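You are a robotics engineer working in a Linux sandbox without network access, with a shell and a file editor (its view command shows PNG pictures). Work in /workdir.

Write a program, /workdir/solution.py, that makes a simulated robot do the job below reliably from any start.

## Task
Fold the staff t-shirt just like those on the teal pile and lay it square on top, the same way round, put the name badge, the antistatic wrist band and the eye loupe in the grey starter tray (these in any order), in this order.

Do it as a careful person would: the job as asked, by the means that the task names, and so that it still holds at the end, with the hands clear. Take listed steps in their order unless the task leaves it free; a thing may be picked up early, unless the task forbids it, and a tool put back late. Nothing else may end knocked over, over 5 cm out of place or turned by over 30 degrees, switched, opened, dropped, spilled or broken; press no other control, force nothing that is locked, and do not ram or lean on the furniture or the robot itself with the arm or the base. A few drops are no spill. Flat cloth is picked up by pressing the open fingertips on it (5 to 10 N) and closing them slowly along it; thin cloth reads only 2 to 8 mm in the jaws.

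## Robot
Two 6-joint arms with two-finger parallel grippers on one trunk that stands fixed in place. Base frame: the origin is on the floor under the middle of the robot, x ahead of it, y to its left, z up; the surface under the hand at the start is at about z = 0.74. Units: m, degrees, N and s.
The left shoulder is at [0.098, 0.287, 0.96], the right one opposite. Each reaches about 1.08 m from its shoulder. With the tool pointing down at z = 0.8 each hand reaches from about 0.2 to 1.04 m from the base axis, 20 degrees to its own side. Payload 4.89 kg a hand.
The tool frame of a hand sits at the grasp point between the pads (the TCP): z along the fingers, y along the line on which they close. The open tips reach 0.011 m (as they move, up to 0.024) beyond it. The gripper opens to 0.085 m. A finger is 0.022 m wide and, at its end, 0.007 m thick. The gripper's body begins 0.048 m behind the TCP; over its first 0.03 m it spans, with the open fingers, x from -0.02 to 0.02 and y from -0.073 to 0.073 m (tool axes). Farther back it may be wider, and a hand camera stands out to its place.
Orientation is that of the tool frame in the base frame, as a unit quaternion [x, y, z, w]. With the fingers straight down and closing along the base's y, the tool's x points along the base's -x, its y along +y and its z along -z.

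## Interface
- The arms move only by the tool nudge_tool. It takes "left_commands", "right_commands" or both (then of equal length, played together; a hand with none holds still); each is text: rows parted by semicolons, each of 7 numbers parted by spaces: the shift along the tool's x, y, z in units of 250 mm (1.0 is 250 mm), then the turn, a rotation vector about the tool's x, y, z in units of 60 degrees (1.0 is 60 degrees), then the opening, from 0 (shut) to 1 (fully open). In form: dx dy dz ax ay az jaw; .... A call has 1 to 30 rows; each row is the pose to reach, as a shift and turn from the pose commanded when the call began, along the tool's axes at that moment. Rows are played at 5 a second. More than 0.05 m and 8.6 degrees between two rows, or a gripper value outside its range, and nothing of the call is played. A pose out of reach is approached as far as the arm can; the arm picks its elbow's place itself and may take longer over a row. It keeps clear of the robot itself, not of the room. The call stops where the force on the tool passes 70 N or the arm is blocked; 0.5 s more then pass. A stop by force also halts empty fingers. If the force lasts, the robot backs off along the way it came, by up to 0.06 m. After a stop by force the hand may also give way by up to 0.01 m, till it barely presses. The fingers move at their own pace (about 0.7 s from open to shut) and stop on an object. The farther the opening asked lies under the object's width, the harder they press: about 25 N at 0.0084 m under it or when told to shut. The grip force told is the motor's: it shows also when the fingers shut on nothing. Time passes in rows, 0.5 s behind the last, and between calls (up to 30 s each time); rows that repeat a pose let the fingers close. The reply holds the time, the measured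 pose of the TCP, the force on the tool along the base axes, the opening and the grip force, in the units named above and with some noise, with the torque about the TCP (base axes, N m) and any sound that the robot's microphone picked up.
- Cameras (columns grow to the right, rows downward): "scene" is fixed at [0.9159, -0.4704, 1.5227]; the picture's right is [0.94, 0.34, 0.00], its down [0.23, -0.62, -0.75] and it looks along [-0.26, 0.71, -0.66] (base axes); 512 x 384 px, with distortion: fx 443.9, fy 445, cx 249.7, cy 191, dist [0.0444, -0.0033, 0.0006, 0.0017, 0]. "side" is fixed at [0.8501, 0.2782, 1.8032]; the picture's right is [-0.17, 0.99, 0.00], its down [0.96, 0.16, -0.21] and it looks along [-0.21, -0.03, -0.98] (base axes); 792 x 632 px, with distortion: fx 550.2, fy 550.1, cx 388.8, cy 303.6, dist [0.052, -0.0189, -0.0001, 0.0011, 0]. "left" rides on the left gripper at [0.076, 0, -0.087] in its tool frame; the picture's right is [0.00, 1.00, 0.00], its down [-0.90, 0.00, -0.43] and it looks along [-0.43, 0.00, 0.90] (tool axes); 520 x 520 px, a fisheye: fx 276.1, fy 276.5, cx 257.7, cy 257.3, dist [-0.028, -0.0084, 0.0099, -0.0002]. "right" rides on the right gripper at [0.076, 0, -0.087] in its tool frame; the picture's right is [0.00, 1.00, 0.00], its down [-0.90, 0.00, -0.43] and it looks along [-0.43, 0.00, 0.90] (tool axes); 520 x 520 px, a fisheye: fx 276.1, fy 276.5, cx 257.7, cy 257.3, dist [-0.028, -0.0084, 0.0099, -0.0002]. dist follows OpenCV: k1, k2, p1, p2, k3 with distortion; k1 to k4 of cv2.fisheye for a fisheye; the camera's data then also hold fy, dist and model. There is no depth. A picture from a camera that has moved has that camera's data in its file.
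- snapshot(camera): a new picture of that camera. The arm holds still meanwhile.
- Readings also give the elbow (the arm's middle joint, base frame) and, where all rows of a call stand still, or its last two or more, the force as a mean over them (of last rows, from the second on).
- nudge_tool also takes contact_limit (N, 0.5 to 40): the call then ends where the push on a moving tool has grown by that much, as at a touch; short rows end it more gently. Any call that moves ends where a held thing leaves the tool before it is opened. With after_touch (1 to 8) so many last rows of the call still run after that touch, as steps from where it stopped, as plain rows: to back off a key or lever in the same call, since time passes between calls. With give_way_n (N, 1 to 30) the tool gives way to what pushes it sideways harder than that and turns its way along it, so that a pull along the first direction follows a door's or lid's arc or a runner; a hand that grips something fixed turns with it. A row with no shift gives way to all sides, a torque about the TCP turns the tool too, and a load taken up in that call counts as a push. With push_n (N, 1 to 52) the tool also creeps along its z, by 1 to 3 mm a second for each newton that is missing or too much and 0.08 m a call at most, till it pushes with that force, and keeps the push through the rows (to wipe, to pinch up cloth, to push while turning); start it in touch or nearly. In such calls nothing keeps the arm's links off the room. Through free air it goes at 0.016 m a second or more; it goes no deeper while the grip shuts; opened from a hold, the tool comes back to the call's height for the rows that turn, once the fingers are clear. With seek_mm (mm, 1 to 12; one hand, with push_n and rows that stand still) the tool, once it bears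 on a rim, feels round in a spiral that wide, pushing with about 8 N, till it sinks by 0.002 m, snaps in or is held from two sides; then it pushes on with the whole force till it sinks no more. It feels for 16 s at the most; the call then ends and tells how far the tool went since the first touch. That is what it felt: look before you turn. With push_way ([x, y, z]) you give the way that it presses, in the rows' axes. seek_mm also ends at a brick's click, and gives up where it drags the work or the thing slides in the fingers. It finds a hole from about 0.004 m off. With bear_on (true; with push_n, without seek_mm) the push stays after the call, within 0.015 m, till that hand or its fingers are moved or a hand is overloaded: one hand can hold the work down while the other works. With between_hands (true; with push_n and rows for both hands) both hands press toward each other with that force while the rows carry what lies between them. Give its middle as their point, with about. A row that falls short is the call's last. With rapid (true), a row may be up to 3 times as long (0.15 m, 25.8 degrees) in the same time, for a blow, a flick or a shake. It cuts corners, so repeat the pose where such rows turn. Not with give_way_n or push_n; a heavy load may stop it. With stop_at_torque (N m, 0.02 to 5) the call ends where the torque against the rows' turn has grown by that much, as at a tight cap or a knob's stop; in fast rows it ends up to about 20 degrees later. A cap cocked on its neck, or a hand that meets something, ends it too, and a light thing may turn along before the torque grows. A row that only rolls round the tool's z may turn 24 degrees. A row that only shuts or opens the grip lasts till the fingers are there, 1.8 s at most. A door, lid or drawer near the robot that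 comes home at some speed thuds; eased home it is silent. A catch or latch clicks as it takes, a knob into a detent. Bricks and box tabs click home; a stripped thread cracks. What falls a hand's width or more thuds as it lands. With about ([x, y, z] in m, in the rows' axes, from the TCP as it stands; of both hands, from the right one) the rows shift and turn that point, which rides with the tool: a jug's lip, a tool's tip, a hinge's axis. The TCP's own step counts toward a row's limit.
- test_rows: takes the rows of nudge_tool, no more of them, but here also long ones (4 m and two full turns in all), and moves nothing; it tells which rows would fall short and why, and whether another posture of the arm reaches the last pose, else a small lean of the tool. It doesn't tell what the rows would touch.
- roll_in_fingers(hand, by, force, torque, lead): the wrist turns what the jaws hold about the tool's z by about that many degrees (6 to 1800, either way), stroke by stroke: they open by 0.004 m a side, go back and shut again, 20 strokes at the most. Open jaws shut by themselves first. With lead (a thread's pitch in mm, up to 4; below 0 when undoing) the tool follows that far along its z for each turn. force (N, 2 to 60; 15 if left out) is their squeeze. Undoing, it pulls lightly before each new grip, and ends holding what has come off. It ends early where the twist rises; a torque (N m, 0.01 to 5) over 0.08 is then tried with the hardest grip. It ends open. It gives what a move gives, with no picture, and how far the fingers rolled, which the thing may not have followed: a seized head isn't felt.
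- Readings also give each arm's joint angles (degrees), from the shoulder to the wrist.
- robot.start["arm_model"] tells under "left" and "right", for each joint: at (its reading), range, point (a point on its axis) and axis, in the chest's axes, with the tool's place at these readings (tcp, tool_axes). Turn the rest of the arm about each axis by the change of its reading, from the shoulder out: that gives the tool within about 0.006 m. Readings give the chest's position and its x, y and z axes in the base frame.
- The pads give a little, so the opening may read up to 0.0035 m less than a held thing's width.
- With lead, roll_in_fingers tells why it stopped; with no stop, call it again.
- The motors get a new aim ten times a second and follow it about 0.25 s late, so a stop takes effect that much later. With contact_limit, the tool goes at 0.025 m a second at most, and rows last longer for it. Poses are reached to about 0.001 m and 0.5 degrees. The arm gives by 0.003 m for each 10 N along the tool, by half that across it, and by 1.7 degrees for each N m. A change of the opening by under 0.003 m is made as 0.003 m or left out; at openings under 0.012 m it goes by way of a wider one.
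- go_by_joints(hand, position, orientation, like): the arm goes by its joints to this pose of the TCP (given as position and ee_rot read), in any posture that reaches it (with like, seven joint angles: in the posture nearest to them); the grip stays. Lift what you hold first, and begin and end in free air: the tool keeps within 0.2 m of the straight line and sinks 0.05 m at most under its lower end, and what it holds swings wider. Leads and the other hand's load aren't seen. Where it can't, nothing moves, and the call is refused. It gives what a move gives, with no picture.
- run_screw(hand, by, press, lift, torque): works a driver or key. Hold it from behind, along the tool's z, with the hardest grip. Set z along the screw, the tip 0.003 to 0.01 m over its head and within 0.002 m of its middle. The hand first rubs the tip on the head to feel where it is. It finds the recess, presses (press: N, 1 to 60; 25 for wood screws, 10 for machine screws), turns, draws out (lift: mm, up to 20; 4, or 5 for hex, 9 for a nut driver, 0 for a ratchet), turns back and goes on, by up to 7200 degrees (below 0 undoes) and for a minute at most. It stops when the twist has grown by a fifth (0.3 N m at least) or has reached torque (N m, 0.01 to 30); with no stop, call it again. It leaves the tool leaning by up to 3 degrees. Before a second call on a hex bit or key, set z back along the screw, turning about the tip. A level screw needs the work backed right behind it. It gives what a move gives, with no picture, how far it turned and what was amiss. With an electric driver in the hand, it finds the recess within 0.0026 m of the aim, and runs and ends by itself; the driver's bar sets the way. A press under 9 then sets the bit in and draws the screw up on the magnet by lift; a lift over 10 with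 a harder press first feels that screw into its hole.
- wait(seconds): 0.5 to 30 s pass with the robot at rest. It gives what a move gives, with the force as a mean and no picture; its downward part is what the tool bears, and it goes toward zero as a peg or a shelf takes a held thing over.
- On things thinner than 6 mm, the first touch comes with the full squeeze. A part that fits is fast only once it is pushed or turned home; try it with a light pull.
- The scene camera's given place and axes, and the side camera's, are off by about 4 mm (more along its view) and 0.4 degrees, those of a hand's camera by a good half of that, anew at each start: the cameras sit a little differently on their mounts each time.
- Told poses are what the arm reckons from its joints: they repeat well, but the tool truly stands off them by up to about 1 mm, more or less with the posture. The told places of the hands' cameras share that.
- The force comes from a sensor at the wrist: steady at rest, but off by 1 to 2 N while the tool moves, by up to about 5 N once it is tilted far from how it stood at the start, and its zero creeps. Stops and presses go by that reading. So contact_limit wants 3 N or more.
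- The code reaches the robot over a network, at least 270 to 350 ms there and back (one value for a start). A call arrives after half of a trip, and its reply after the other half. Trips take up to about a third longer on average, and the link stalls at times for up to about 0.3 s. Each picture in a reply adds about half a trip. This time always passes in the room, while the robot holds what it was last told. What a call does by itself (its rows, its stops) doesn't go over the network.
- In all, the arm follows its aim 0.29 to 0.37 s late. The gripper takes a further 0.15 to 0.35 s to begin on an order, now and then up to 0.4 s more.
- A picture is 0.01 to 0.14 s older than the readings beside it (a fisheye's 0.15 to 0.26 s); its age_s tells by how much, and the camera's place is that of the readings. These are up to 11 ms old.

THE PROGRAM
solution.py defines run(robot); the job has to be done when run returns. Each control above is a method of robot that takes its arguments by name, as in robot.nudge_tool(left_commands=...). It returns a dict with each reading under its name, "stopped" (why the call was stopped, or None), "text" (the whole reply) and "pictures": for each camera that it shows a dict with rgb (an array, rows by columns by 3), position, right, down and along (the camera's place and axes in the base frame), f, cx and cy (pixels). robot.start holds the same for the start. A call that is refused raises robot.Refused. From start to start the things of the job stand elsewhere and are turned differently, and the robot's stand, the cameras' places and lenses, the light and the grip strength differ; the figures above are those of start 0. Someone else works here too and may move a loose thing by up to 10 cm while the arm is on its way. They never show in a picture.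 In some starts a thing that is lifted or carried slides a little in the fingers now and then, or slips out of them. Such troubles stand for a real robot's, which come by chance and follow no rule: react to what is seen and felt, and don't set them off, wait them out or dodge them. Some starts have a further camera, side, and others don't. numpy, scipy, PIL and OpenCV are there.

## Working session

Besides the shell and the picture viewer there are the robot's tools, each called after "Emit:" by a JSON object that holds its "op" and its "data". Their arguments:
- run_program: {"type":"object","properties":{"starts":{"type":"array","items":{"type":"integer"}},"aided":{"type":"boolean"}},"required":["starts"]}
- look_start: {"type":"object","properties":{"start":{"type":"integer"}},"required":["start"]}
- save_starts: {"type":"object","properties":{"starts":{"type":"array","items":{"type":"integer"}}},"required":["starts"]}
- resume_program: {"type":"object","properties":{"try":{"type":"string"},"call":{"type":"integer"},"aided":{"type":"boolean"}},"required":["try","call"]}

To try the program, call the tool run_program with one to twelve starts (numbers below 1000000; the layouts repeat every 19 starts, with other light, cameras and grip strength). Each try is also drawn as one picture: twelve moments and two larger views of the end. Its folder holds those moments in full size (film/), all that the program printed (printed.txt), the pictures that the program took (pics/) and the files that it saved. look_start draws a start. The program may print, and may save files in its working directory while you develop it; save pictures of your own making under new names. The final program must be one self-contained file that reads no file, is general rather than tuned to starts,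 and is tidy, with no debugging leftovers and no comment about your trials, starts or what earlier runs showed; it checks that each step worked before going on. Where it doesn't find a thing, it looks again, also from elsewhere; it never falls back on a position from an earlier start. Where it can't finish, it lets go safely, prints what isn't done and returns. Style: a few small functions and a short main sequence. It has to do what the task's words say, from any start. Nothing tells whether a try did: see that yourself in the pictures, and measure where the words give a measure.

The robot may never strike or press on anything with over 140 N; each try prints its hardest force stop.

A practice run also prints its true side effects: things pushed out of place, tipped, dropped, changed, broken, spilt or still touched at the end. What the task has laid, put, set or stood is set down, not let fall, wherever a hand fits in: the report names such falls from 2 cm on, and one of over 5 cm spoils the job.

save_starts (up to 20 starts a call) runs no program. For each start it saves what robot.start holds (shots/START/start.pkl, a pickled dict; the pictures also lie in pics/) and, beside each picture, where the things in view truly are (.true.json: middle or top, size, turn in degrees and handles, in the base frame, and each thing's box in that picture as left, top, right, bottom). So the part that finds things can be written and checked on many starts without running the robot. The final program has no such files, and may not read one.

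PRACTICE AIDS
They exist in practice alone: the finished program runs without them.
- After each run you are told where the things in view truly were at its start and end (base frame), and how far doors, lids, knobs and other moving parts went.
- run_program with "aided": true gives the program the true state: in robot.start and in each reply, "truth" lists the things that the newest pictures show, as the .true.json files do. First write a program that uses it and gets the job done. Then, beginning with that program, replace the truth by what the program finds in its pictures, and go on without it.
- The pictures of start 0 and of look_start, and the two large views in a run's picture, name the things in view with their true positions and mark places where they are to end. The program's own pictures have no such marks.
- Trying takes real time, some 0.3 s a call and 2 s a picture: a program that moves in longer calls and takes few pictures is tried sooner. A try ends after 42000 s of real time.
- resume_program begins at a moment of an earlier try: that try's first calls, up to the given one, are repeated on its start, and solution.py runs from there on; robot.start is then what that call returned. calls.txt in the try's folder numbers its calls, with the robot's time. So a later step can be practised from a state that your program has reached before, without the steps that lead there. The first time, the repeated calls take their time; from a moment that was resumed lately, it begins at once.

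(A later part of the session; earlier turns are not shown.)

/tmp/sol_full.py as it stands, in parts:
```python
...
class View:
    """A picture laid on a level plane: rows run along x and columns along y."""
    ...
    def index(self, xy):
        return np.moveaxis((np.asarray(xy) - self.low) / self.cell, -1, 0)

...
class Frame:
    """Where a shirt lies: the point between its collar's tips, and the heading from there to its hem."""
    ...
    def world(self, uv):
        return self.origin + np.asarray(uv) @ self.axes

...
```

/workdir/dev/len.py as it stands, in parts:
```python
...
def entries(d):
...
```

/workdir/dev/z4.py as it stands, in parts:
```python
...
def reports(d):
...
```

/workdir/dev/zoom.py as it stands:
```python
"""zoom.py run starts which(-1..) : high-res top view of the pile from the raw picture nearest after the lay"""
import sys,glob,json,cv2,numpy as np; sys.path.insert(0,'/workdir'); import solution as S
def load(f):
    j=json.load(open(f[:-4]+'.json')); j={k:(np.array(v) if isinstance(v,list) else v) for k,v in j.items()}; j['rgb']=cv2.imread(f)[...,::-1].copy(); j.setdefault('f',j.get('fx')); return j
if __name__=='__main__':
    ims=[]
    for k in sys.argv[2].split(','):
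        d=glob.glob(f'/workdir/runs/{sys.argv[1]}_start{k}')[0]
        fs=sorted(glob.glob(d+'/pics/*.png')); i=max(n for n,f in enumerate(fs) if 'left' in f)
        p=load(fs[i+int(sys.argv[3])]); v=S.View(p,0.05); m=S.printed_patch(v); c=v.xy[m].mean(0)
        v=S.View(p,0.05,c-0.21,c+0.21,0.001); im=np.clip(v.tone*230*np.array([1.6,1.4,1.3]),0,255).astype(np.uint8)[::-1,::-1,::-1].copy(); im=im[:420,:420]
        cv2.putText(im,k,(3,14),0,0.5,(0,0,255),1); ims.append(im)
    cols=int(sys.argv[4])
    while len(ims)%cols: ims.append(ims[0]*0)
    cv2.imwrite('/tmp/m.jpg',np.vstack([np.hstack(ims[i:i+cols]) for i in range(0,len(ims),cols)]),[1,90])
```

View /tmp/m.jpg

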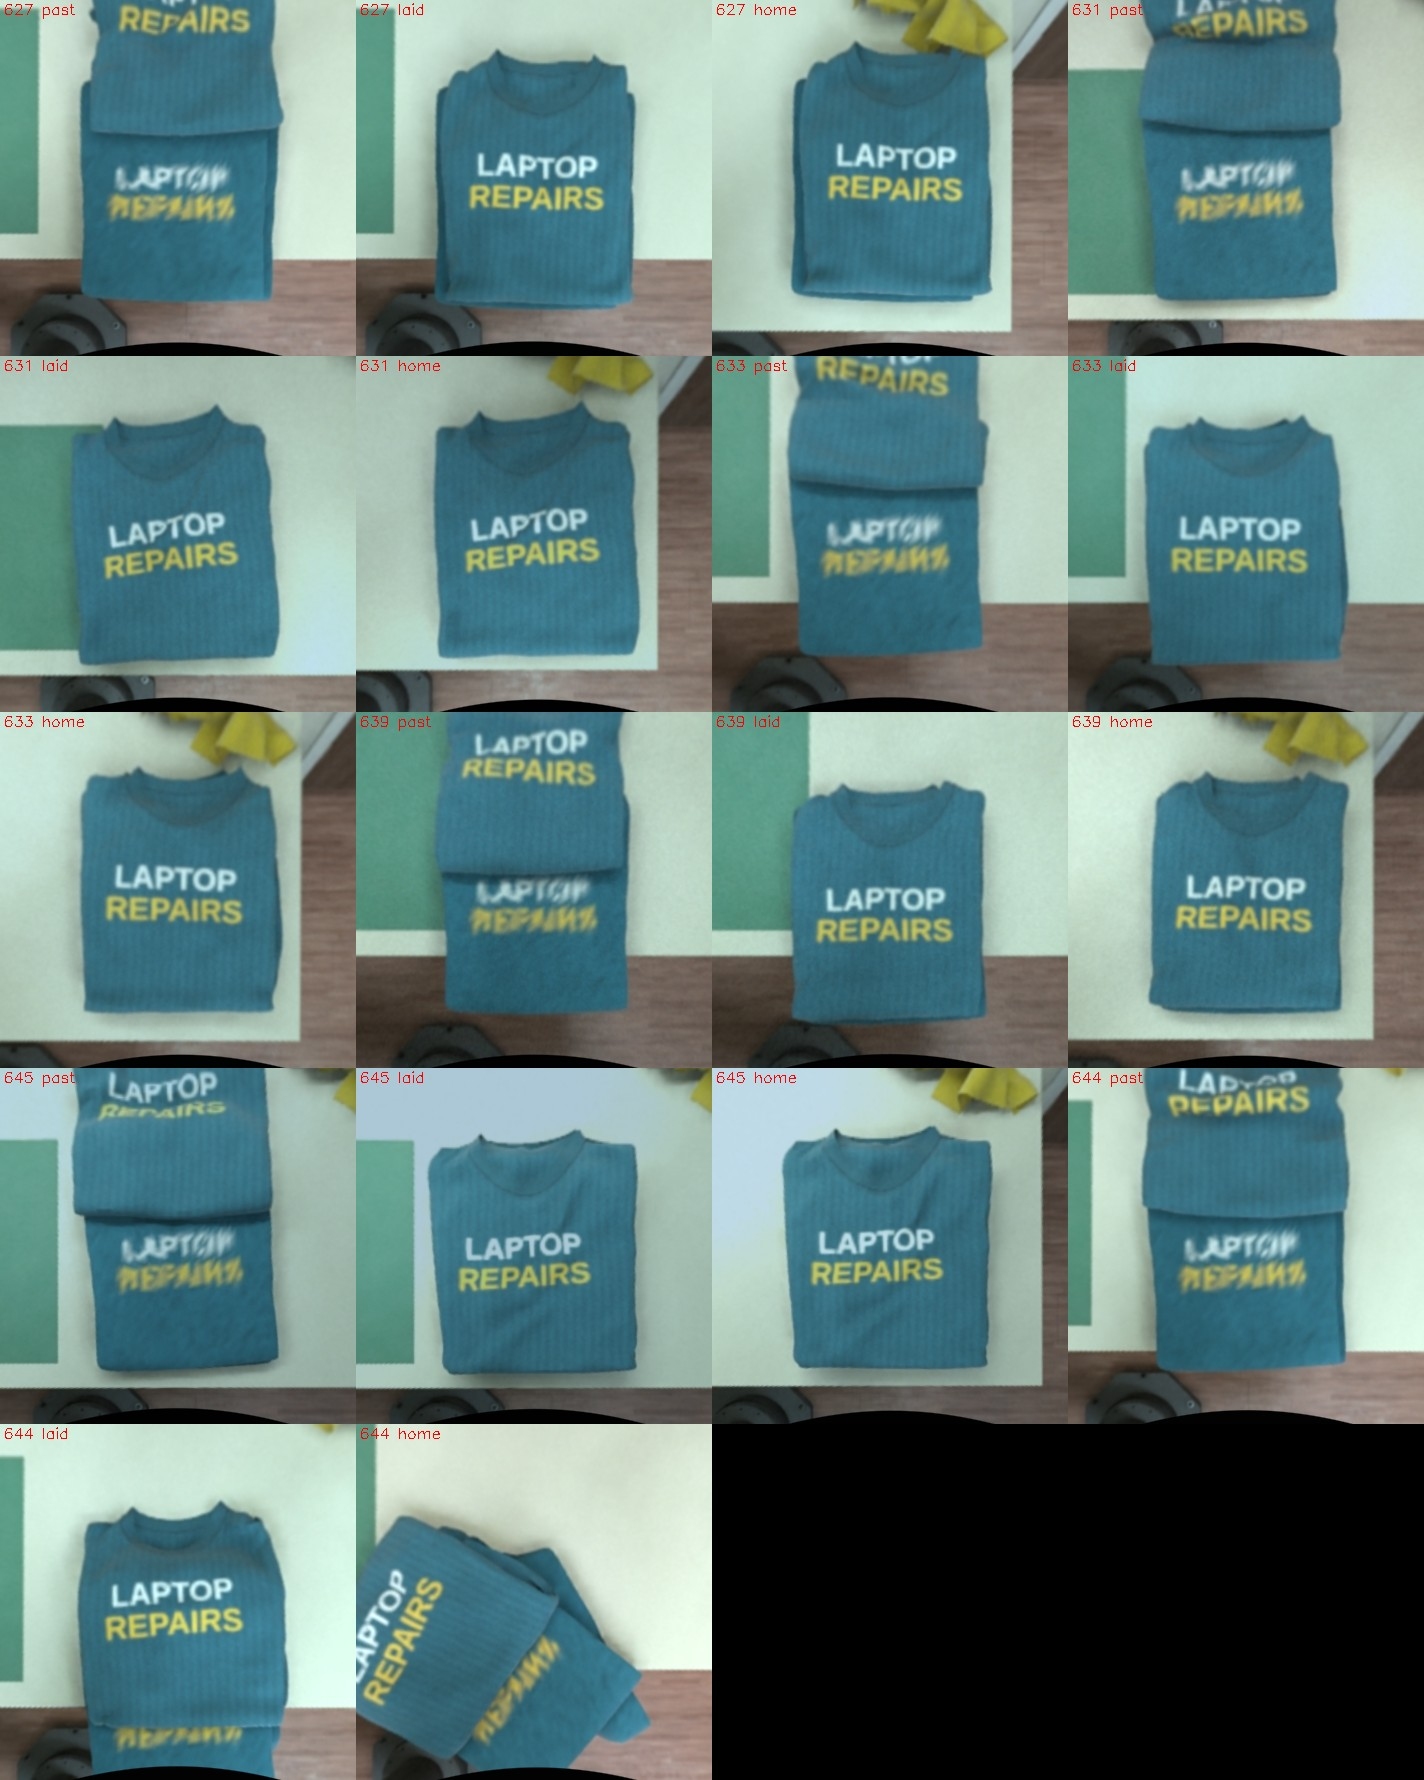

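```bash
cd /workdir; for k in 644 627 639; do echo == $k; grep -v "^        own" runs/049_start$k/trace.txt | awk '/# PILE past/{p=1} p{print} /# PILE laid/{if(p)exit}' | cut -c1-200; done; grep -n "^# bench" runs/049_start644/trace.txt;  grep -v "^        own" runs/049_start644/trace.txt | awk '/# PILE laid/{p=1} p{print} /# PILE home/{if(p)exit}' | cut -c1-260
```

```text
== 644
# PILE past [0.585, -0.407] 182.823 [0.283, 0.354] 0.038
# pinching 1 [0.652, -0.287, 0.796] -87.177 6 0
# pinching -1 [0.653, -0.52, 0.796] -87.177 0 0
   t=307.7/6772 l[0.652, -0.283, 0.82] f[0.7, 0.7, 1.0] w43.2 r[0.654, -0.521, 0.822] f[0.1, -0.1, 1.1] w43.2  
   t=318.3/7109 l[0.652, -0.284, 0.808] f[0.2, 0.7, 6.8] w5.7 r[0.654, -0.52, 0.812] f[0.3, 2.6, 7.0] w8.1 {'push_n': 7, 'push_way': [0.0502, 0.002, 0.9987]} 
   t=322.5/7233 l[0.433, -0.289, 0.816] f[0.6, 1.0, 1.3] w2.4 r[0.433, -0.531, 0.819] f[1.5, 0.6, 2.1] w7.5  
   t=325.9/7311 l[0.446, -0.264, 0.892] f[-0.3, 1.2, -0.1] w42.3 r[0.412, -0.532, 0.908] f[0.3, 0.0, 0.0] w42.9  
   t=330.9/7316 l[0.45, 0.299, 1.106] f[0.1, 0.2, -0.1] w42.3 r[0.602, -0.407, 1.143] f[-0.3, -0.2, 0.2] w85.2  
# PILE laid [0.585, -0.407] 182.823 [0.283, 0.354] 0.038
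== 627
# PILE past [0.548, -0.433] 179.333 [0.282, 0.352] 0.038
# pinching 1 [0.634, -0.326, 0.796] -90.667 12 0
# pinching -1 [0.636, -0.542, 0.796] -90.667 0 0
   t=311.8/6980 l[0.634, -0.323, 0.825] f[0.5, -0.1, 0.5] w42.4 r[0.637, -0.541, 0.822] f[-0.6, 0.5, 1.1] w42.4  
   t=318.0/7188 l[0.634, -0.326, 0.808] f[-1.6, -0.5, 7.0] w6.0 r[0.637, -0.54, 0.811] f[-2.1, 1.0, 7.2] w7.2 {'push_n': 7, 'push_way': [0.1082, -0.0001, 0.9941]} 
   t=322.2/7334 l[0.406, -0.316, 0.815] f[3.4, -2.0, -0.3] w5.2 r[0.391, -0.538, 0.821] f[0.4, 1.0, 0.9] w6.8  
   t=325.4/7412 l[0.42, -0.292, 0.892] f[2.4, -1.5, -1.0] w42.4 r[0.371, -0.538, 0.91] f[-0.4, 0.4, -0.1] w42.8  
   t=330.8/7417 l[0.452, 0.299, 1.105] f[0.2, 0.0, 0.0] w42.4 r[0.566, -0.432, 1.143] f[-0.7, 0.7, 0.2] w85.2  
# PILE laid [0.548, -0.433] 179.333 [0.282, 0.352] 0.038
== 639
# PILE past [0.622, -0.34] 180.667 [0.278, 0.354] 0.037
# pinching 1 [0.668, -0.233, 0.795] -89.333 0 0
# pinching -1 [0.673, -0.446, 0.795] -89.333 0 0
   t=320.6/7459 l[0.667, -0.234, 0.822] f[-0.5, -0.1, 0.5] w42.2 r[0.672, -0.445, 0.822] f[0.4, 0.1, 0.6] w41.9  
   t=330.0/7719 l[0.668, -0.234, 0.813] f[0.9, -0.4, 6.7] w6.9 r[0.672, -0.444, 0.812] f[-0.3, -1.1, 7.0] w6.9 {'push_n': 7, 'push_way': [-0.0, 0.0014, 1.0]} 
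   t=334.1/7810 l[0.475, -0.227, 0.815] f[2.1, -0.1, 2.6] w4.0 r[0.466, -0.448, 0.82] f[1.1, 1.9, 0.7] w6.3  
   t=337.4/7857 l[0.488, -0.203, 0.891] f[0.7, 1.3, 0.3] w42.9 r[0.445, -0.449, 0.91] f[-0.4, 0.3, 0.2] w42.2  
   t=342.7/7860 l[0.452, 0.301, 1.103] f[-0.3, -0.2, -0.4] w42.9 r[0.639, -0.341, 1.144] f[0.5, 0.2, -0.3] w85.1  
# PILE laid [0.622, -0.34] 180.667 [0.278, 0.354] 0.037
18:# bench 0.428 0.176 [0.652, -0.564] [0.283, 0.354] 0.038 lack 0.148
# PILE laid [0.585, -0.407] 182.823 [0.283, 0.354] 0.038
# pile 0.007
   t=337.8/7385 l[0.45, 0.299, 1.106] f[0.1, 1.1, 0.5] w42.3 r[0.384, -0.42, 0.77] f[-1.6, -0.5, 4.6] w85.2  stopped in row 23 (right hand): the force on the tool passed its limit at 109 N (the readings are from after the stop); 
   t=342.8/7472 l[0.45, 0.299, 1.106] f[0.4, 0.7, 0.1] w42.3 r[0.386, -0.418, 0.77] f[-3.0, -1.2, 6.6] w85.5  stopped in row 19 (right hand): the force on the tool passed its limit at 99 N (the readings are from after the stop); t
   t=346.4/7520 l[0.451, 0.3, 1.104] f[0.1, 0.8, 0.8] w42.3 r[0.543, -0.416, 1.143] f[-0.2, -0.4, 0.2] w85.2  
# PILE home [0.525, -0.414] 180.156 [0.283, 0.354] 0.038
```

View /workdir/runs/049_start644/film.png

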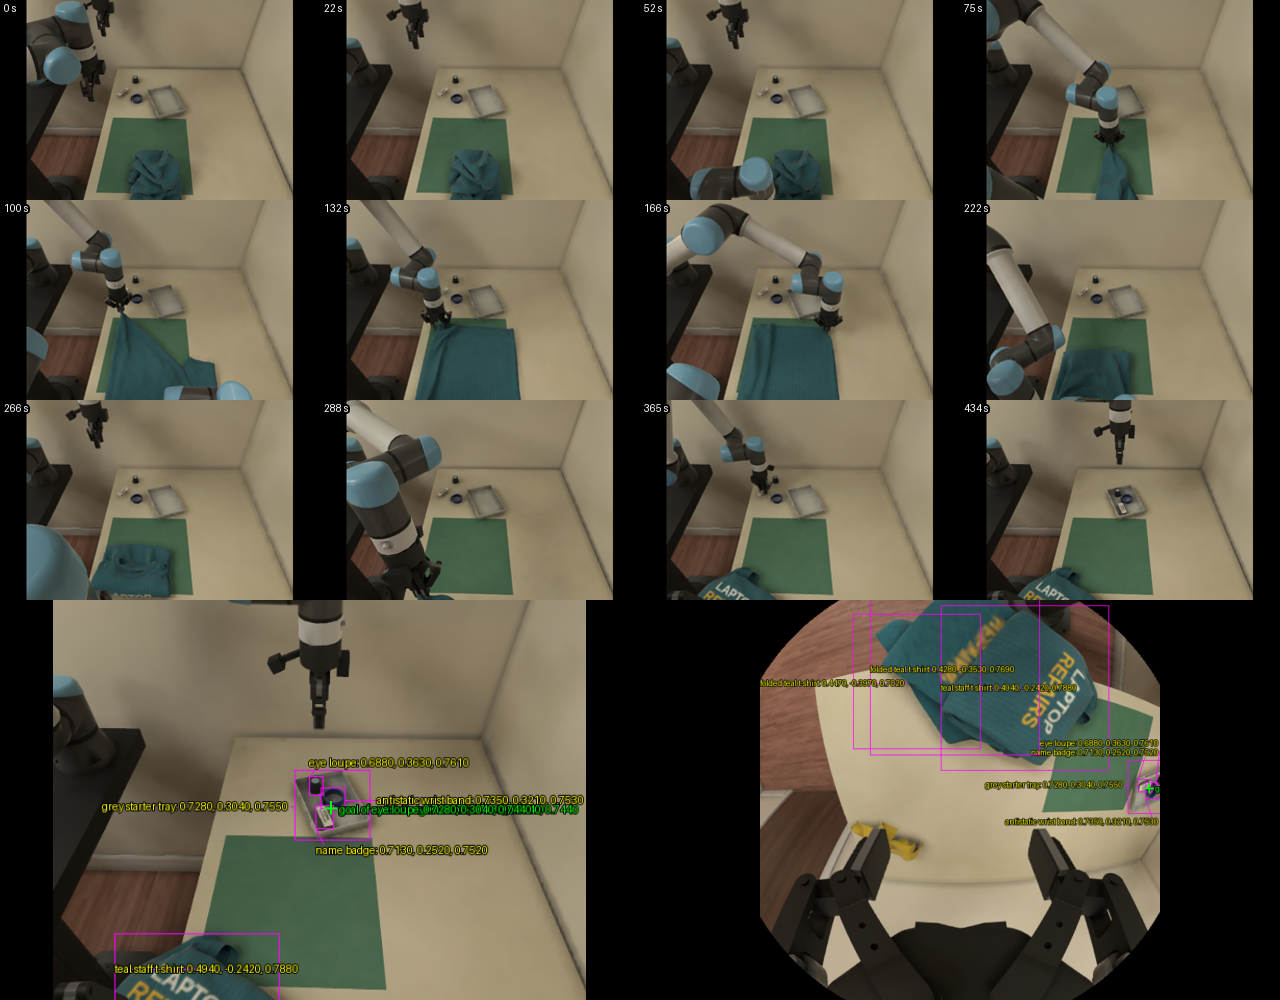

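```bash
cd /workdir; cat dev/len.py | head -30; for k in 627 631 633 639 645; do echo == $k; awk '/# PILE home/{print prev; print; exit} /^        own/{prev=$0}' runs/049_start$k/trace.txt | cut -c1-420; done; python3 - <<'EOF'
import json,glob
f=sorted(glob.glob('/workdir/shots/0/pics/*right.true.json')+glob.glob('/workdir/shots/*/pics/*side.true.json'))[0]
print(f); T=json.load(open(f))
for t in (T if isinstance(T,list) else T.get('things',T)):
    if 'shirt' in str(t.get('name','')): print(json.dumps(t)[:900])
EOF
```

```text
import sys,glob,re,numpy as np
def entries(d):
    E=[]
    for l in open(d+'/trace.txt'):
        if l.startswith('   t='):
            m=re.search(r't=([\d.]+).* l\[(.*?)\] f.*? w([\d.]+) r\[(.*?)\] f.*? w([\d.]+)',l)
            E.append(dict(t=float(m[1]),l=np.array(eval(m[2])),r=np.array(eval(m[4])),w=(float(m[3]),float(m[5])),push='push_n' in l,tag=''))
        elif l.startswith('        own'):
            m=re.search(r'own (.*) neck (.*) open (.*) top (.*) corners (.*)',l); E[-1].update(own=np.array(eval(m[1])),neck=np.array(eval(m[2])),top=float(m[4]),c=np.array(eval(m[5])))
        elif l.startswith('# PILE'): E[-1]['tag']=l.split()[2]
    return E
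if __name__=='__main__':
  for k in sys.argv[2:]:
    E=entries(glob.glob(f'/workdir/runs/{sys.argv[1]}_start{k}')[0]); tags=[i for i,e in enumerate(E) if e['tag']=='past']
    i=tags[-1] if tags else 7; print('==',k)
    for e in E[i-6:i+6]:
        if 'c' not in e: continue
        c=e['c'][np.argsort(np.linalg.norm(e['c']-e['neck'],axis=1))]; f=c[2:].mean(0); s=c[:2].mean(0); tip=(e['l']+e['r'])/2-[0,0,0.024]; d=lambda a,b:round(float(np.linalg.norm(a-b)),3)
        print(e['t'],e['tag'] or ('push' if e['push'] else ''),e['w'],'neck-fold',d(e['neck'],f),'hem-fold',[d(h,f) for h in e['own'][:2]],'tip-fold',d(tip,f),'tip-neck',d(tip,e['neck']),'cuff-fold',d(e['own'][2:].mean(0),f),'fold z',f[2].round(3),'top',e['top'])
== 627
        own [[0.776, -0.623, 0.795], [0.767, -0.69, 0.792], [0.735, -0.589, 0.802], [0.701, -0.695, 0.802]] neck [0.849, -0.659, 0.78] open 0.27 top 0.818 corners [[0.834, -0.766, 0.8], [0.829, -0.525, 0.78], [0.505, -0.512, 0.794], [0.508, -0.781, 0.79]]
# PILE home [0.664, -0.634] 179.0 [0.282, 0.352] 0.038
== 631
        own [[0.658, -0.606, 0.792], [0.626, -0.653, 0.788], [0.592, -0.58, 0.79], [0.56, -0.689, 0.801]] neck [0.707, -0.626, 0.781] open 0.27 top 0.818 corners [[0.688, -0.764, 0.797], [0.68, -0.494, 0.79], [0.365, -0.499, 0.797], [0.371, -0.769, 0.792]]
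# PILE home [0.536, -0.635] 180.667 [0.282, 0.352] 0.039
== 633
        own [[0.818, -0.597, 0.785], [0.806, -0.706, 0.789], [0.767, -0.61, 0.791], [0.743, -0.687, 0.798]] neck [0.872, -0.646, 0.781] open 0.27 top 0.817 corners [[0.892, -0.725, 0.783], [0.859, -0.508, 0.797], [0.539, -0.502, 0.791], [0.543, -0.77, 0.793]]
# PILE home [0.709, -0.636] 180.333 [0.282, 0.354] 0.038
== 639
        own [[0.866, -0.62, 0.785], [0.901, -0.669, 0.789], [0.821, -0.602, 0.791], [0.773, -0.689, 0.793]] neck [0.918, -0.645, 0.786] open 0.25 top 0.815 corners [[0.901, -0.503, 0.781], [0.599, -0.49, 0.796], [0.597, -0.748, 0.8], [0.9, -0.77, 0.799]]
# PILE home [0.756, -0.626] 179.667 [0.278, 0.354] 0.037
== 645
        own [[0.727, -0.516, 0.796], [0.69, -0.615, 0.793], [0.666, -0.514, 0.784], [0.624, -0.57, 0.795]] neck [0.744, -0.527, 0.782] open 0.28 top 0.813 corners [[0.733, -0.676, 0.798], [0.729, -0.39, 0.797], [0.422, -0.408, 0.791], [0.427, -0.672, 0.799]]
# PILE home [0.593, -0.539] -180.131 [0.281, 0.353] 0.039
/workdir/shots/0/pics/000_right.true.json
{"name": "teal staff t-shirt", "centre": [0.64, -0.113, 0.784], "corners": [[0.743, -0.194, 0.75], [0.709, -0.042, 0.801], [0.555, -0.035, 0.743], [0.564, -0.255, 0.747]], "top_z": 0.884, "own_corners": [[0.545, -0.114, 0.744], [0.652, -0.095, 0.742], [0.55, -0.235, 0.752], [0.575, -0.048, 0.741]], "lies_open": 0.12, "neck": [0.748, -0.153, 0.744], "box": [102, 170, 237, 315]}
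```

```bash
cd /workdir; grep -l "folded teal" shots/*/pics/*.true.json | head -3; python3 - <<'EOF'
import json,glob
n=0
for f in sorted(glob.glob('/workdir/shots/*/pics/*.true.json')):
    T=json.load(open(f))
    for t in (T if isinstance(T,list) else T.get('things',T)):
        if 'folded' in str(t.get('name','')) or 'pile' in str(t.get('name','')) or ('goal' in str(t.get('name','')) and 'shirt' in t['name']):
            n+=1
            if n<7: print(f[15:],json.dumps(t)[:400])
print(n)
EOF
ls runs/049_start636/pics | head -12
```

```text
0
000_left.json
000_left.png
000_right.json
000_right.png
000_scene.json
000_scene.png
000_side.json
000_side.png
002_right.json
002_right.png
005_left.json
005_left.png
```

```bash
cd /workdir; grep -rl "0.372" runs/*/printed.txt runs/*/trace.txt 2>/dev/null | head -5; grep -h -m2 -o "folded teal[^}]*}" runs/00*/printed.txt runs/01*/printed.txt 2>/dev/null | head -5 | cut -c1-500; ls runs | head -20; ls runs/001*/
```

```text
runs/003_start0/printed.txt
runs/042_start574/printed.txt
runs/006_start15/trace.txt
runs/007_start15/trace.txt
runs/007_start2/trace.txt
folded teal t-shirt', 'centre': [0.655, -0.634, 0.769], 'size': [0.286, 0.372, 0.02], 'yaw': -89.0, 'tilt': 0, 'foot_top_z': [0.76, 0.779]}
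folded teal t-shirt', 'centre': [0.661, -0.641, 0.749], 'size': [0.286, 0.372, 0.02], 'yaw': -91.0, 'tilt': 0, 'foot_top_z': [0.736, 0.762]}
folded teal t-shirt', 'centre': [0.655, -0.634, 0.769], 'size': [0.286, 0.372, 0.02], 'yaw': -89.0, 'tilt': 0, 'foot_top_z': [0.76, 0.779]}
folded teal t-shirt', 'centre': [0.661, -0.641, 0.749], 'size': [0.286, 0.372, 0.02], 'yaw': -91.0, 'tilt': 0, 'foot_top_z': [0.736, 0.762]}
002_start1
003_start0
004_start0
005_start0
005_start2
005_start4
006_start0
006_start12
006_start15
006_start18
006_start2
006_start3
006_start5
006_start8
007_start0
007_start12
007_start15
007_start18
007_start2
007_start5ls: cannot access 'runs/001*/': No such file or directory
```

```bash
cd /workdir; cat dev/z3.py | head -14; cat > /tmp/v1.py <<'EOF'
import sys,glob,cv2,numpy as np; sys.path.insert(0,'/workdir'); sys.path.insert(0,'/workdir/dev'); import solution as S
from z4 import reports
from zoom import load
ims=[]
for k,c,yaw,hh in (('628',(0.634,-0.617),-89,0.036),('642',(0.45,-0.604),-89,0.036),('627',(0.666,-0.627),-92,0.05),('639',(0.759,-0.631),-90,0.05)):
    for tag,f,fr,sz,h in reports(f'/workdir/runs/049_start{k}'):
        if tag=='home':
            v=S.View(load(f),hh,np.subtract(c,0.23),np.add(c,0.23),0.001)
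            im=np.clip(v.rgb*1.3,0,255).astype(np.uint8)[...,::-1].copy()
            F=S.Frame(c,yaw-90); box=F.world(np.array([[1,1],[1,-1],[-1,-1],[-1,1],[1,1]])*[0.143,0.186])
            cv2.polylines(im,[np.rint(np.moveaxis(v.index(box),0,-1)[...,::-1]).astype(np.int32)],False,(0,0,255),1)
            ims.append(im[::-1,::-1][:458,:458])
cv2.imwrite('/tmp/m.jpg',np.vstack([np.hstack(ims[:2]),np.hstack(ims[2:])]),[1,90])
EOF
python3 /tmp/v1.py
```

```text
"""z3.py dir pic:cx,cy[,h] ... : high-res top views (0.46 m) from raw hand pictures"""
import sys,glob,cv2,numpy as np; sys.path.insert(0,'/workdir'); sys.path.insert(0,'/workdir/dev'); import solution as S
from zoom import load
def top(f,c,h,half=0.25,cell=0.0011):
    v=S.View(load(f),h,c-half,c+half,cell); m=v.teal(); k=110/np.median(v.tone[m],0)*np.array([.5,1,1.15]) if m.sum()>100 else 200
    return np.clip(v.tone*k,0,255).astype(np.uint8)[::-1,::-1,::-1].copy()[:int(2*half/cell)-1,:int(2*half/cell)-1]
if __name__=='__main__':
    d=glob.glob(f'/workdir/runs/{sys.argv[1]}*')[0]; fs=sorted(glob.glob(d+'/pics/*_right.png')); ims=[]
    for a in sys.argv[2:]:
        i,c=a.split(':'); c=[float(x) for x in c.split(',')]; ims.append(top(fs[int(i)],np.array(c[:2]),c[2]))
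    cv2.imwrite('/tmp/m.jpg',np.hstack(ims),[1,92])
```

View /tmp/m.jpg

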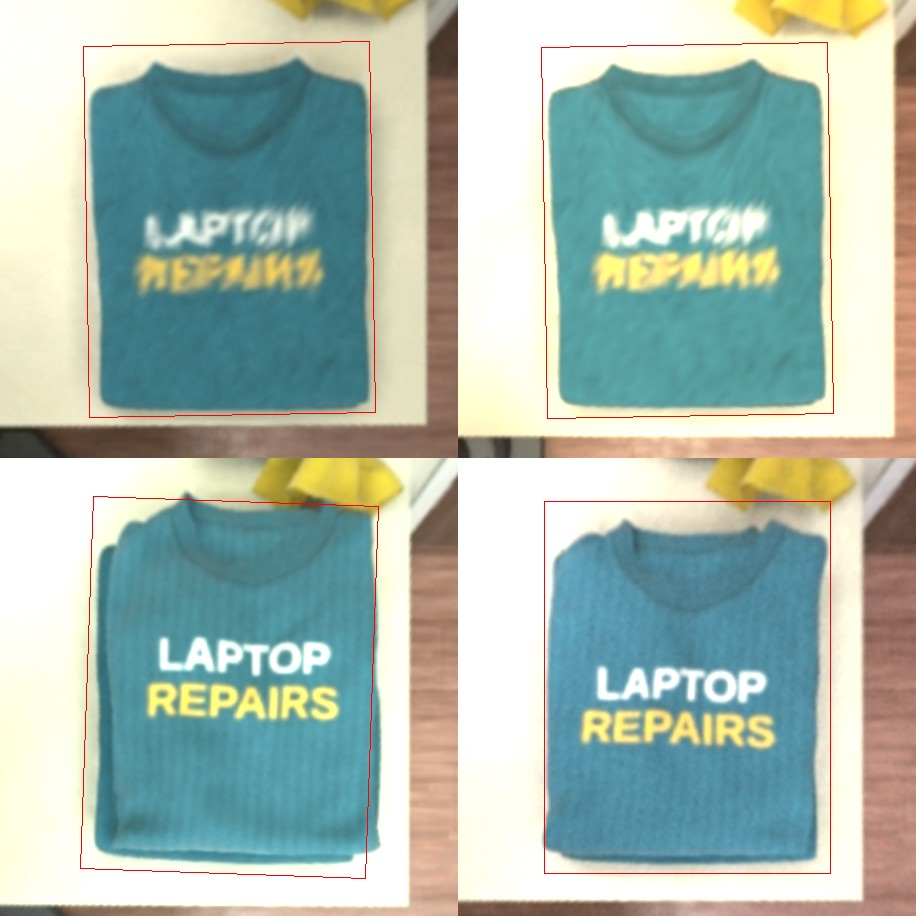

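```bash
cd /workdir; cat > /tmp/v2.py <<'EOF'
import sys,glob,re,numpy as np; sys.path.insert(0,'/workdir/dev')
import importlib; L=importlib.import_module('len')
for k in sys.argv[2:]:
    E=L.entries(glob.glob(f'/workdir/runs/{sys.argv[1]}_start{k}')[0]); i=[i for i,e in enumerate(E) if e['tag']=='past'][-1]
    P=[j for j,e in enumerate(E) if e['push'] and j<i]; print('==',k)
    d=lambda a,b:round(float(np.linalg.norm((a-b)[:2])),3)
    # the survey after the hem fold
    js=[j for j in range(i) if 'c' in E[j] and abs(E[j]['r'][2]-1.184)<0.003]
    for j in js[-3:]+list(range(i,i+8)):
        e=E[j]
        if 'c' not in e: continue
        c=e['c'][np.argsort(np.linalg.norm(e['c']-e['neck'],axis=1))]; f=c[2:].mean(0)
        print(e['t'],e['tag'] or ('push' if e['push'] else ''),e['w'],'neck-fold',d(e['neck'],f),'hem-fold',[d(h,f) for h in e['own'][:2]],'fold',c[2:,0].round(3),'tcp x',e['l'][0],e['r'][0],'neck x',e['neck'][0])
EOF
python3 /tmp/v2.py 049 627 631 633 639 645 644 | cut -c1-190
```

```text
== 627
185.9  (42.0, 84.8) neck-fold 0.66 hem-fold [0.031, 0.05] fold [0.751 0.495] tcp x 0.45 0.644 neck x 0.611
215.2  (42.8, 84.8) neck-fold 0.358 hem-fold [0.267, 0.269] fold [0.759 0.49 ] tcp x 0.45 0.641 neck x 0.622
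240.1  (42.4, 85.2) neck-fold 0.123 hem-fold [0.066, 0.067] fold [0.724 0.463] tcp x 0.45 0.648 neck x 0.631
306.1 past (42.4, 85.2) neck-fold 0.159 hem-fold [0.191, 0.18] fold [0.631 0.618] tcp x 0.448 0.565 neck x 0.783
311.8  (42.4, 42.4) neck-fold 0.158 hem-fold [0.19, 0.179] fold [0.631 0.62 ] tcp x 0.634 0.637 neck x 0.783
318.0 push (6.0, 7.2) neck-fold 0.151 hem-fold [0.183, 0.171] fold [0.632 0.632] tcp x 0.634 0.637 neck x 0.783
322.2  (5.2, 6.8) neck-fold 0.332 hem-fold [0.259, 0.252] fold [0.387 0.392] tcp x 0.406 0.391 neck x 0.721
325.4  (42.4, 42.8) neck-fold 0.343 hem-fold [0.27, 0.263] fold [0.38  0.376] tcp x 0.42 0.371 neck x 0.721
330.8 laid (42.4, 85.2) neck-fold 0.343 hem-fold [0.27, 0.263] fold [0.38  0.376] tcp x 0.452 0.566 neck x 0.721
337.4  (42.4, 85.2) neck-fold 0.343 hem-fold [0.271, 0.264] fold [0.515 0.508] tcp x 0.452 0.474 neck x 0.854
339.3  (42.4, 85.2) neck-fold 0.344 hem-fold [0.271, 0.264] fold [0.515 0.508] tcp x 0.452 0.45 neck x 0.855
== 631
172.9  (42.4, 85.2) neck-fold 0.668 hem-fold [0.037, 0.034] fold [0.621 0.377] tcp x 0.45 0.536 neck x 0.494
201.9  (42.4, 85.2) neck-fold 0.352 hem-fold [0.287, 0.252] fold [0.382 0.651] tcp x 0.449 0.535 neck x 0.491
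229.4  (42.4, 85.2) neck-fold 0.117 hem-fold [0.082, 0.058] fold [0.612 0.346] tcp x 0.451 0.543 neck x 0.517
282.5 past (42.4, 85.2) neck-fold 0.165 hem-fold [0.171, 0.191] fold [0.624 0.629] tcp x 0.449 0.561 neck x 0.791
287.6  (42.4, 42.4) neck-fold 0.164 hem-fold [0.169, 0.19] fold [0.625 0.63 ] tcp x 0.644 0.637 neck x 0.791
297.4 push (7.6, 7.2) neck-fold 0.15 hem-fold [0.156, 0.176] fold [0.641 0.642] tcp x 0.644 0.638 neck x 0.791
301.7  (7.2, 6.7) neck-fold 0.324 hem-fold [0.276, 0.242] fold [0.379 0.393] tcp x 0.397 0.394 neck x 0.709
304.9  (42.0, 42.8) neck-fold 0.339 hem-fold [0.292, 0.259] fold [0.377 0.364] tcp x 0.41 0.373 neck x 0.709
310.1 laid (42.0, 85.2) neck-fold 0.339 hem-fold [0.292, 0.259] fold [0.377 0.364] tcp x 0.452 0.562 neck x 0.709
317.7  (42.0, 85.2) neck-fold 0.34 hem-fold [0.292, 0.259] fold [0.363 0.368] tcp x 0.452 0.538 neck x 0.705
321.1  (42.0, 85.2) neck-fold 0.339 hem-fold [0.291, 0.259] fold [0.365 0.371] tcp x 0.452 0.54 neck x 0.707
== 633
180.3  (42.1, 85.0) neck-fold 0.66 hem-fold [0.057, 0.06] fold [0.779 0.528] tcp x 0.45 0.683 neck x 0.653
210.1  (42.5, 85.0) neck-fold 0.351 hem-fold [0.275, 0.275] fold [0.509 0.778] tcp x 0.45 0.679 neck x 0.648
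247.2  (42.5, 85.0) neck-fold 0.156 hem-fold [0.091, 0.204] fold [0.517 0.49 ] tcp x 0.45 0.676 neck x 0.659
312.5 past (42.9, 85.0) neck-fold 0.17 hem-fold [0.187, 0.218] fold [0.647 0.663] tcp x 0.45 0.595 neck x 0.824
318.0  (42.9, 42.5) neck-fold 0.17 hem-fold [0.188, 0.219] fold [0.647 0.662] tcp x 0.672 0.668 neck x 0.824
326.8 push (6.2, 6.2) neck-fold 0.16 hem-fold [0.178, 0.21] fold [0.659 0.669] tcp x 0.673 0.667 neck x 0.823
330.9  (5.9, 5.9) neck-fold 0.318 hem-fold [0.265, 0.259] fold [0.423 0.41 ] tcp x 0.428 0.425 neck x 0.734
334.1  (42.9, 43.3) neck-fold 0.331 hem-fold [0.28, 0.273] fold [0.407 0.397] tcp x 0.442 0.404 neck x 0.733
339.3 laid (42.9, 85.0) neck-fold 0.331 hem-fold [0.28, 0.273] fold [0.407 0.397] tcp x 0.451 0.594 neck x 0.733
346.1  (42.9, 85.0) neck-fold 0.331 hem-fold [0.28, 0.274] fold [0.543 0.54 ] tcp x 0.451 0.521 neck x 0.872
348.2  (42.9, 85.0) neck-fold 0.331 hem-fold [0.28, 0.274] fold [0.543 0.54 ] tcp x 0.451 0.496 neck x 0.872
== 639
178.1  (41.9, 85.1) neck-fold 0.665 hem-fold [0.02, 0.022] fold [0.818 0.583] tcp x 0.45 0.727 neck x 0.689
215.6  (41.9, 85.1) neck-fold 0.328 hem-fold [0.255, 0.286] fold [0.844 0.592] tcp x 0.45 0.72 neck x 0.682
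247.6  (41.9, 85.1) neck-fold 0.142 hem-fold [0.178, 0.149] fold [0.836 0.585] tcp x 0.451 0.73 neck x 0.716
315.0 past (42.2, 85.1) neck-fold 0.262 hem-fold [0.243, 0.258] fold [0.657 0.654] tcp x 0.447 0.639 neck x 0.916
320.6  (42.2, 41.9) neck-fold 0.262 hem-fold [0.243, 0.258] fold [0.657 0.653] tcp x 0.667 0.672 neck x 0.916
330.0 push (6.9, 6.9) neck-fold 0.253 hem-fold [0.235, 0.25] fold [0.667 0.66 ] tcp x 0.668 0.672 neck x 0.915
334.1  (4.0, 6.3) neck-fold 0.314 hem-fold [0.262, 0.3] fold [0.463 0.449] tcp x 0.475 0.466 neck x 0.77
337.4  (42.9, 42.2) neck-fold 0.321 hem-fold [0.268, 0.307] fold [0.451 0.445] tcp x 0.488 0.445 neck x 0.769
342.7 laid (42.9, 85.1) neck-fold 0.321 hem-fold [0.268, 0.307] fold [0.451 0.445] tcp x 0.452 0.639 neck x 0.769
349.7  (42.9, 85.1) neck-fold 0.322 hem-fold [0.268, 0.308] fold [0.601 0.599] tcp x 0.452 0.566 neck x 0.921
351.8  (42.9, 85.1) neck-fold 0.321 hem-fold [0.268, 0.308] fold [0.602 0.599] tcp x 0.452 0.542 neck x 0.921
== 645
166.2  (42.2, 85.1) neck-fold 0.668 hem-fold [0.042, 0.055] fold [0.676 0.442] tcp x 0.451 0.598 neck x 0.557
194.2  (42.9, 85.1) neck-fold 0.345 hem-fold [0.276, 0.268] fold [0.429 0.713] tcp x 0.452 0.596 neck x 0.556
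217.9  (42.9, 85.1) neck-fold 0.121 hem-fold [0.154, 0.183] fold [0.708 0.43 ] tcp x 0.449 0.596 neck x 0.566
270.1 past (43.2, 85.1) neck-fold 0.189 hem-fold [0.199, 0.229] fold [0.647 0.652] tcp x 0.451 0.613 neck x 0.838
275.5  (43.2, 42.2) neck-fold 0.187 hem-fold [0.198, 0.227] fold [0.654 0.648] tcp x 0.666 0.666 neck x 0.838
281.9 push (4.5, 8.3) neck-fold 0.18 hem-fold [0.189, 0.218] fold [0.663 0.654] tcp x 0.666 0.667 neck x 0.838
285.8  (3.8, 7.0) neck-fold 0.307 hem-fold [0.289, 0.263] fold [0.444 0.426] tcp x 0.445 0.447 neck x 0.741
288.8  (42.9, 42.2) neck-fold 0.321 hem-fold [0.304, 0.276] fold [0.416 0.426] tcp x 0.457 0.426 neck x 0.741
293.7 laid (42.9, 85.1) neck-fold 0.321 hem-fold [0.304, 0.276] fold [0.416 0.426] tcp x 0.45 0.612 neck x 0.741
301.2  (42.9, 85.1) neck-fold 0.32 hem-fold [0.304, 0.276] fold [0.421 0.428] tcp x 0.45 0.587 neck x 0.744
302.5  (42.9, 85.1) neck-fold 0.32 hem-fold [0.304, 0.276] fold [0.422 0.427] tcp x 0.45 0.589 neck x 0.744
== 644
177.9  (42.3, 85.2) neck-fold 0.661 hem-fold [0.043, 0.049] fold [0.752 0.477] tcp x 0.451 0.64 neck x 0.604
208.0  (43.2, 85.2) neck-fold 0.348 hem-fold [0.261, 0.268] fold [0.476 0.76 ] tcp x 0.45 0.641 neck x 0.606
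237.3  (42.3, 85.2) neck-fold 0.154 hem-fold [0.084, 0.211] fold [0.473 0.458] tcp x 0.45 0.643 neck x 0.619
302.3 past (43.2, 85.2) neck-fold 0.206 hem-fold [0.209, 0.229] fold [0.64  0.641] tcp x 0.449 0.601 neck x 0.846
307.7  (43.2, 43.2) neck-fold 0.205 hem-fold [0.208, 0.228] fold [0.641 0.642] tcp x 0.652 0.654 neck x 0.846
318.3 push (5.7, 8.1) neck-fold 0.198 hem-fold [0.201, 0.222] fold [0.651 0.645] tcp x 0.652 0.654 neck x 0.846
322.5  (2.4, 7.5) neck-fold 0.308 hem-fold [0.256, 0.251] fold [0.426 0.415] tcp x 0.433 0.433 neck x 0.728
325.9  (42.3, 42.9) neck-fold 0.313 hem-fold [0.261, 0.254] fold [0.414 0.419] tcp x 0.446 0.412 neck x 0.729
330.9 laid (42.3, 85.2) neck-fold 0.313 hem-fold [0.261, 0.254] fold [0.414 0.419] tcp x 0.45 0.602 neck x 0.729
337.8  (42.3, 85.2) neck-fold 0.228 hem-fold [0.205, 0.212] fold [0.365 0.464] tcp x 0.45 0.384 neck x 0.621
342.8  (42.3, 85.5) neck-fold 0.216 hem-fold [0.216, 0.209] fold [0.318 0.5  ] tcp x 0.45 0.386 neck x 0.537
```

```bash
cd /workdir; cat dev/sheet.py | head -20; ls runs/049_start635/v*; ls runs/049_start636/v*; python3 - <<'EOF'
import cv2,glob,numpy as np
ims=[]
for k in (635,636):
    for f in sorted(glob.glob(f'/workdir/runs/049_start{k}/v*.png')):
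        if 'home' in f: continue
        im=cv2.imread(f)[110:560,130:700]; im=cv2.resize(im,None,fx=0.42,fy=0.42,interpolation=cv2.INTER_AREA)
        cv2.putText(im,str(k)+' '+f.split('/')[-1][1:-4],(3,14),0,0.45,(0,0,255),1); ims.append(im)
while len(ims)%6: ims.append(ims[0]*0)
cv2.imwrite('/tmp/m.jpg',np.vstack([np.hstack(ims[i:i+6]) for i in range(0,len(ims),6)]),[1,88])
EOF
```

```text
import sys,glob,cv2,numpy as np
# sheet.py run tags cols [scale] [y_left y_right]: crops of the saved top views, one per start and tag
run,tags,cols=sys.argv[1],sys.argv[2].split(','),int(sys.argv[3]); sc=float(sys.argv[4]) if len(sys.argv)>4 else 1
yl,yr=(float(sys.argv[5]),float(sys.argv[6])) if len(sys.argv)>6 else (0.35,-0.85)
X0=[.425,.425,.225,.425,.325,.475,.475,.475,.475,.425,.425,.325,.525,.225,.475,.225,.425,.425,.375]
ims=[]
for d in sorted(sum([glob.glob(f'/workdir/runs/{r}*') for r in run.split(',')],[])):
    k=int(d.split('start')[1].split('_')[0]); x0=X0[k%19]
    for f in sorted(sum([glob.glob(d+f'/v*_{t}.png') for t in tags],[])):
        im=cv2.imread(f); r=int((1.35-x0-0.7)/0.002); im=im[r:r+375,int((0.62-yl)/0.002):int((0.62-yr)/0.002)]
        im=cv2.resize(im,None,fx=sc,fy=sc,interpolation=cv2.INTER_AREA if sc<1 else cv2.INTER_CUBIC); cv2.putText(im,d.split('/')[-1].replace('start','')+' '+f.split('/')[-1][1:-4],(3,14),0,0.5,(0,0,255),1); ims.append(im)
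while len(ims)%cols: ims.append(ims[0]*0)
cv2.imwrite('/tmp/m.jpg',np.vstack([np.hstack(ims[i:i+cols]) for i in range(0,len(ims),cols)]),[1,88])
runs/049_start635/v01_heap.png
runs/049_start635/v02_heap.png
runs/049_start635/v03_trail.png
runs/049_start635/v04_diagonal.png
runs/049_start635/v05_heap.png
runs/049_start635/v06_trail.png
runs/049_start635/v07_diagonal.png
runs/049_start635/v08_heap.png
runs/049_start635/v09_trail.png
runs/049_start635/v10_diagonal.png
runs/049_start635/v11_heap.png
runs/049_start635/v12_trail.png
runs/049_start635/v13_diagonal.png
runs/049_start635/v14_heap.png
runs/049_start635/v15_trail.png
runs/049_start635/v16_diagonal.png
runs/049_start635/v17_heap.png
runs/049_start635/v18_trail.png
runs/049_start635/v19_diagonal.png
runs/049_start635/v20_corner.png
runs/049_start635/v21_flat.png
runs/049_start635/v22_home.png
runs/049_start636/v01_heap.png
runs/049_start636/v02_heap.png
runs/049_start636/v03_trail.png
runs/049_start636/v04_diagonal.png
runs/049_start636/v05_heap.png
runs/049_start636/v06_trail.png
runs/049_start636/v07_diagonal.png
runs/049_start636/v08_heap.png
runs/049_start636/v09_trail.png
runs/049_start636/v10_diagonal.png
runs/049_start636/v11_heap.png
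runs/049_start636/v12_trail.png
runs/049_start636/v13_diagonal.png
runs/049_start636/v14_home.png
```

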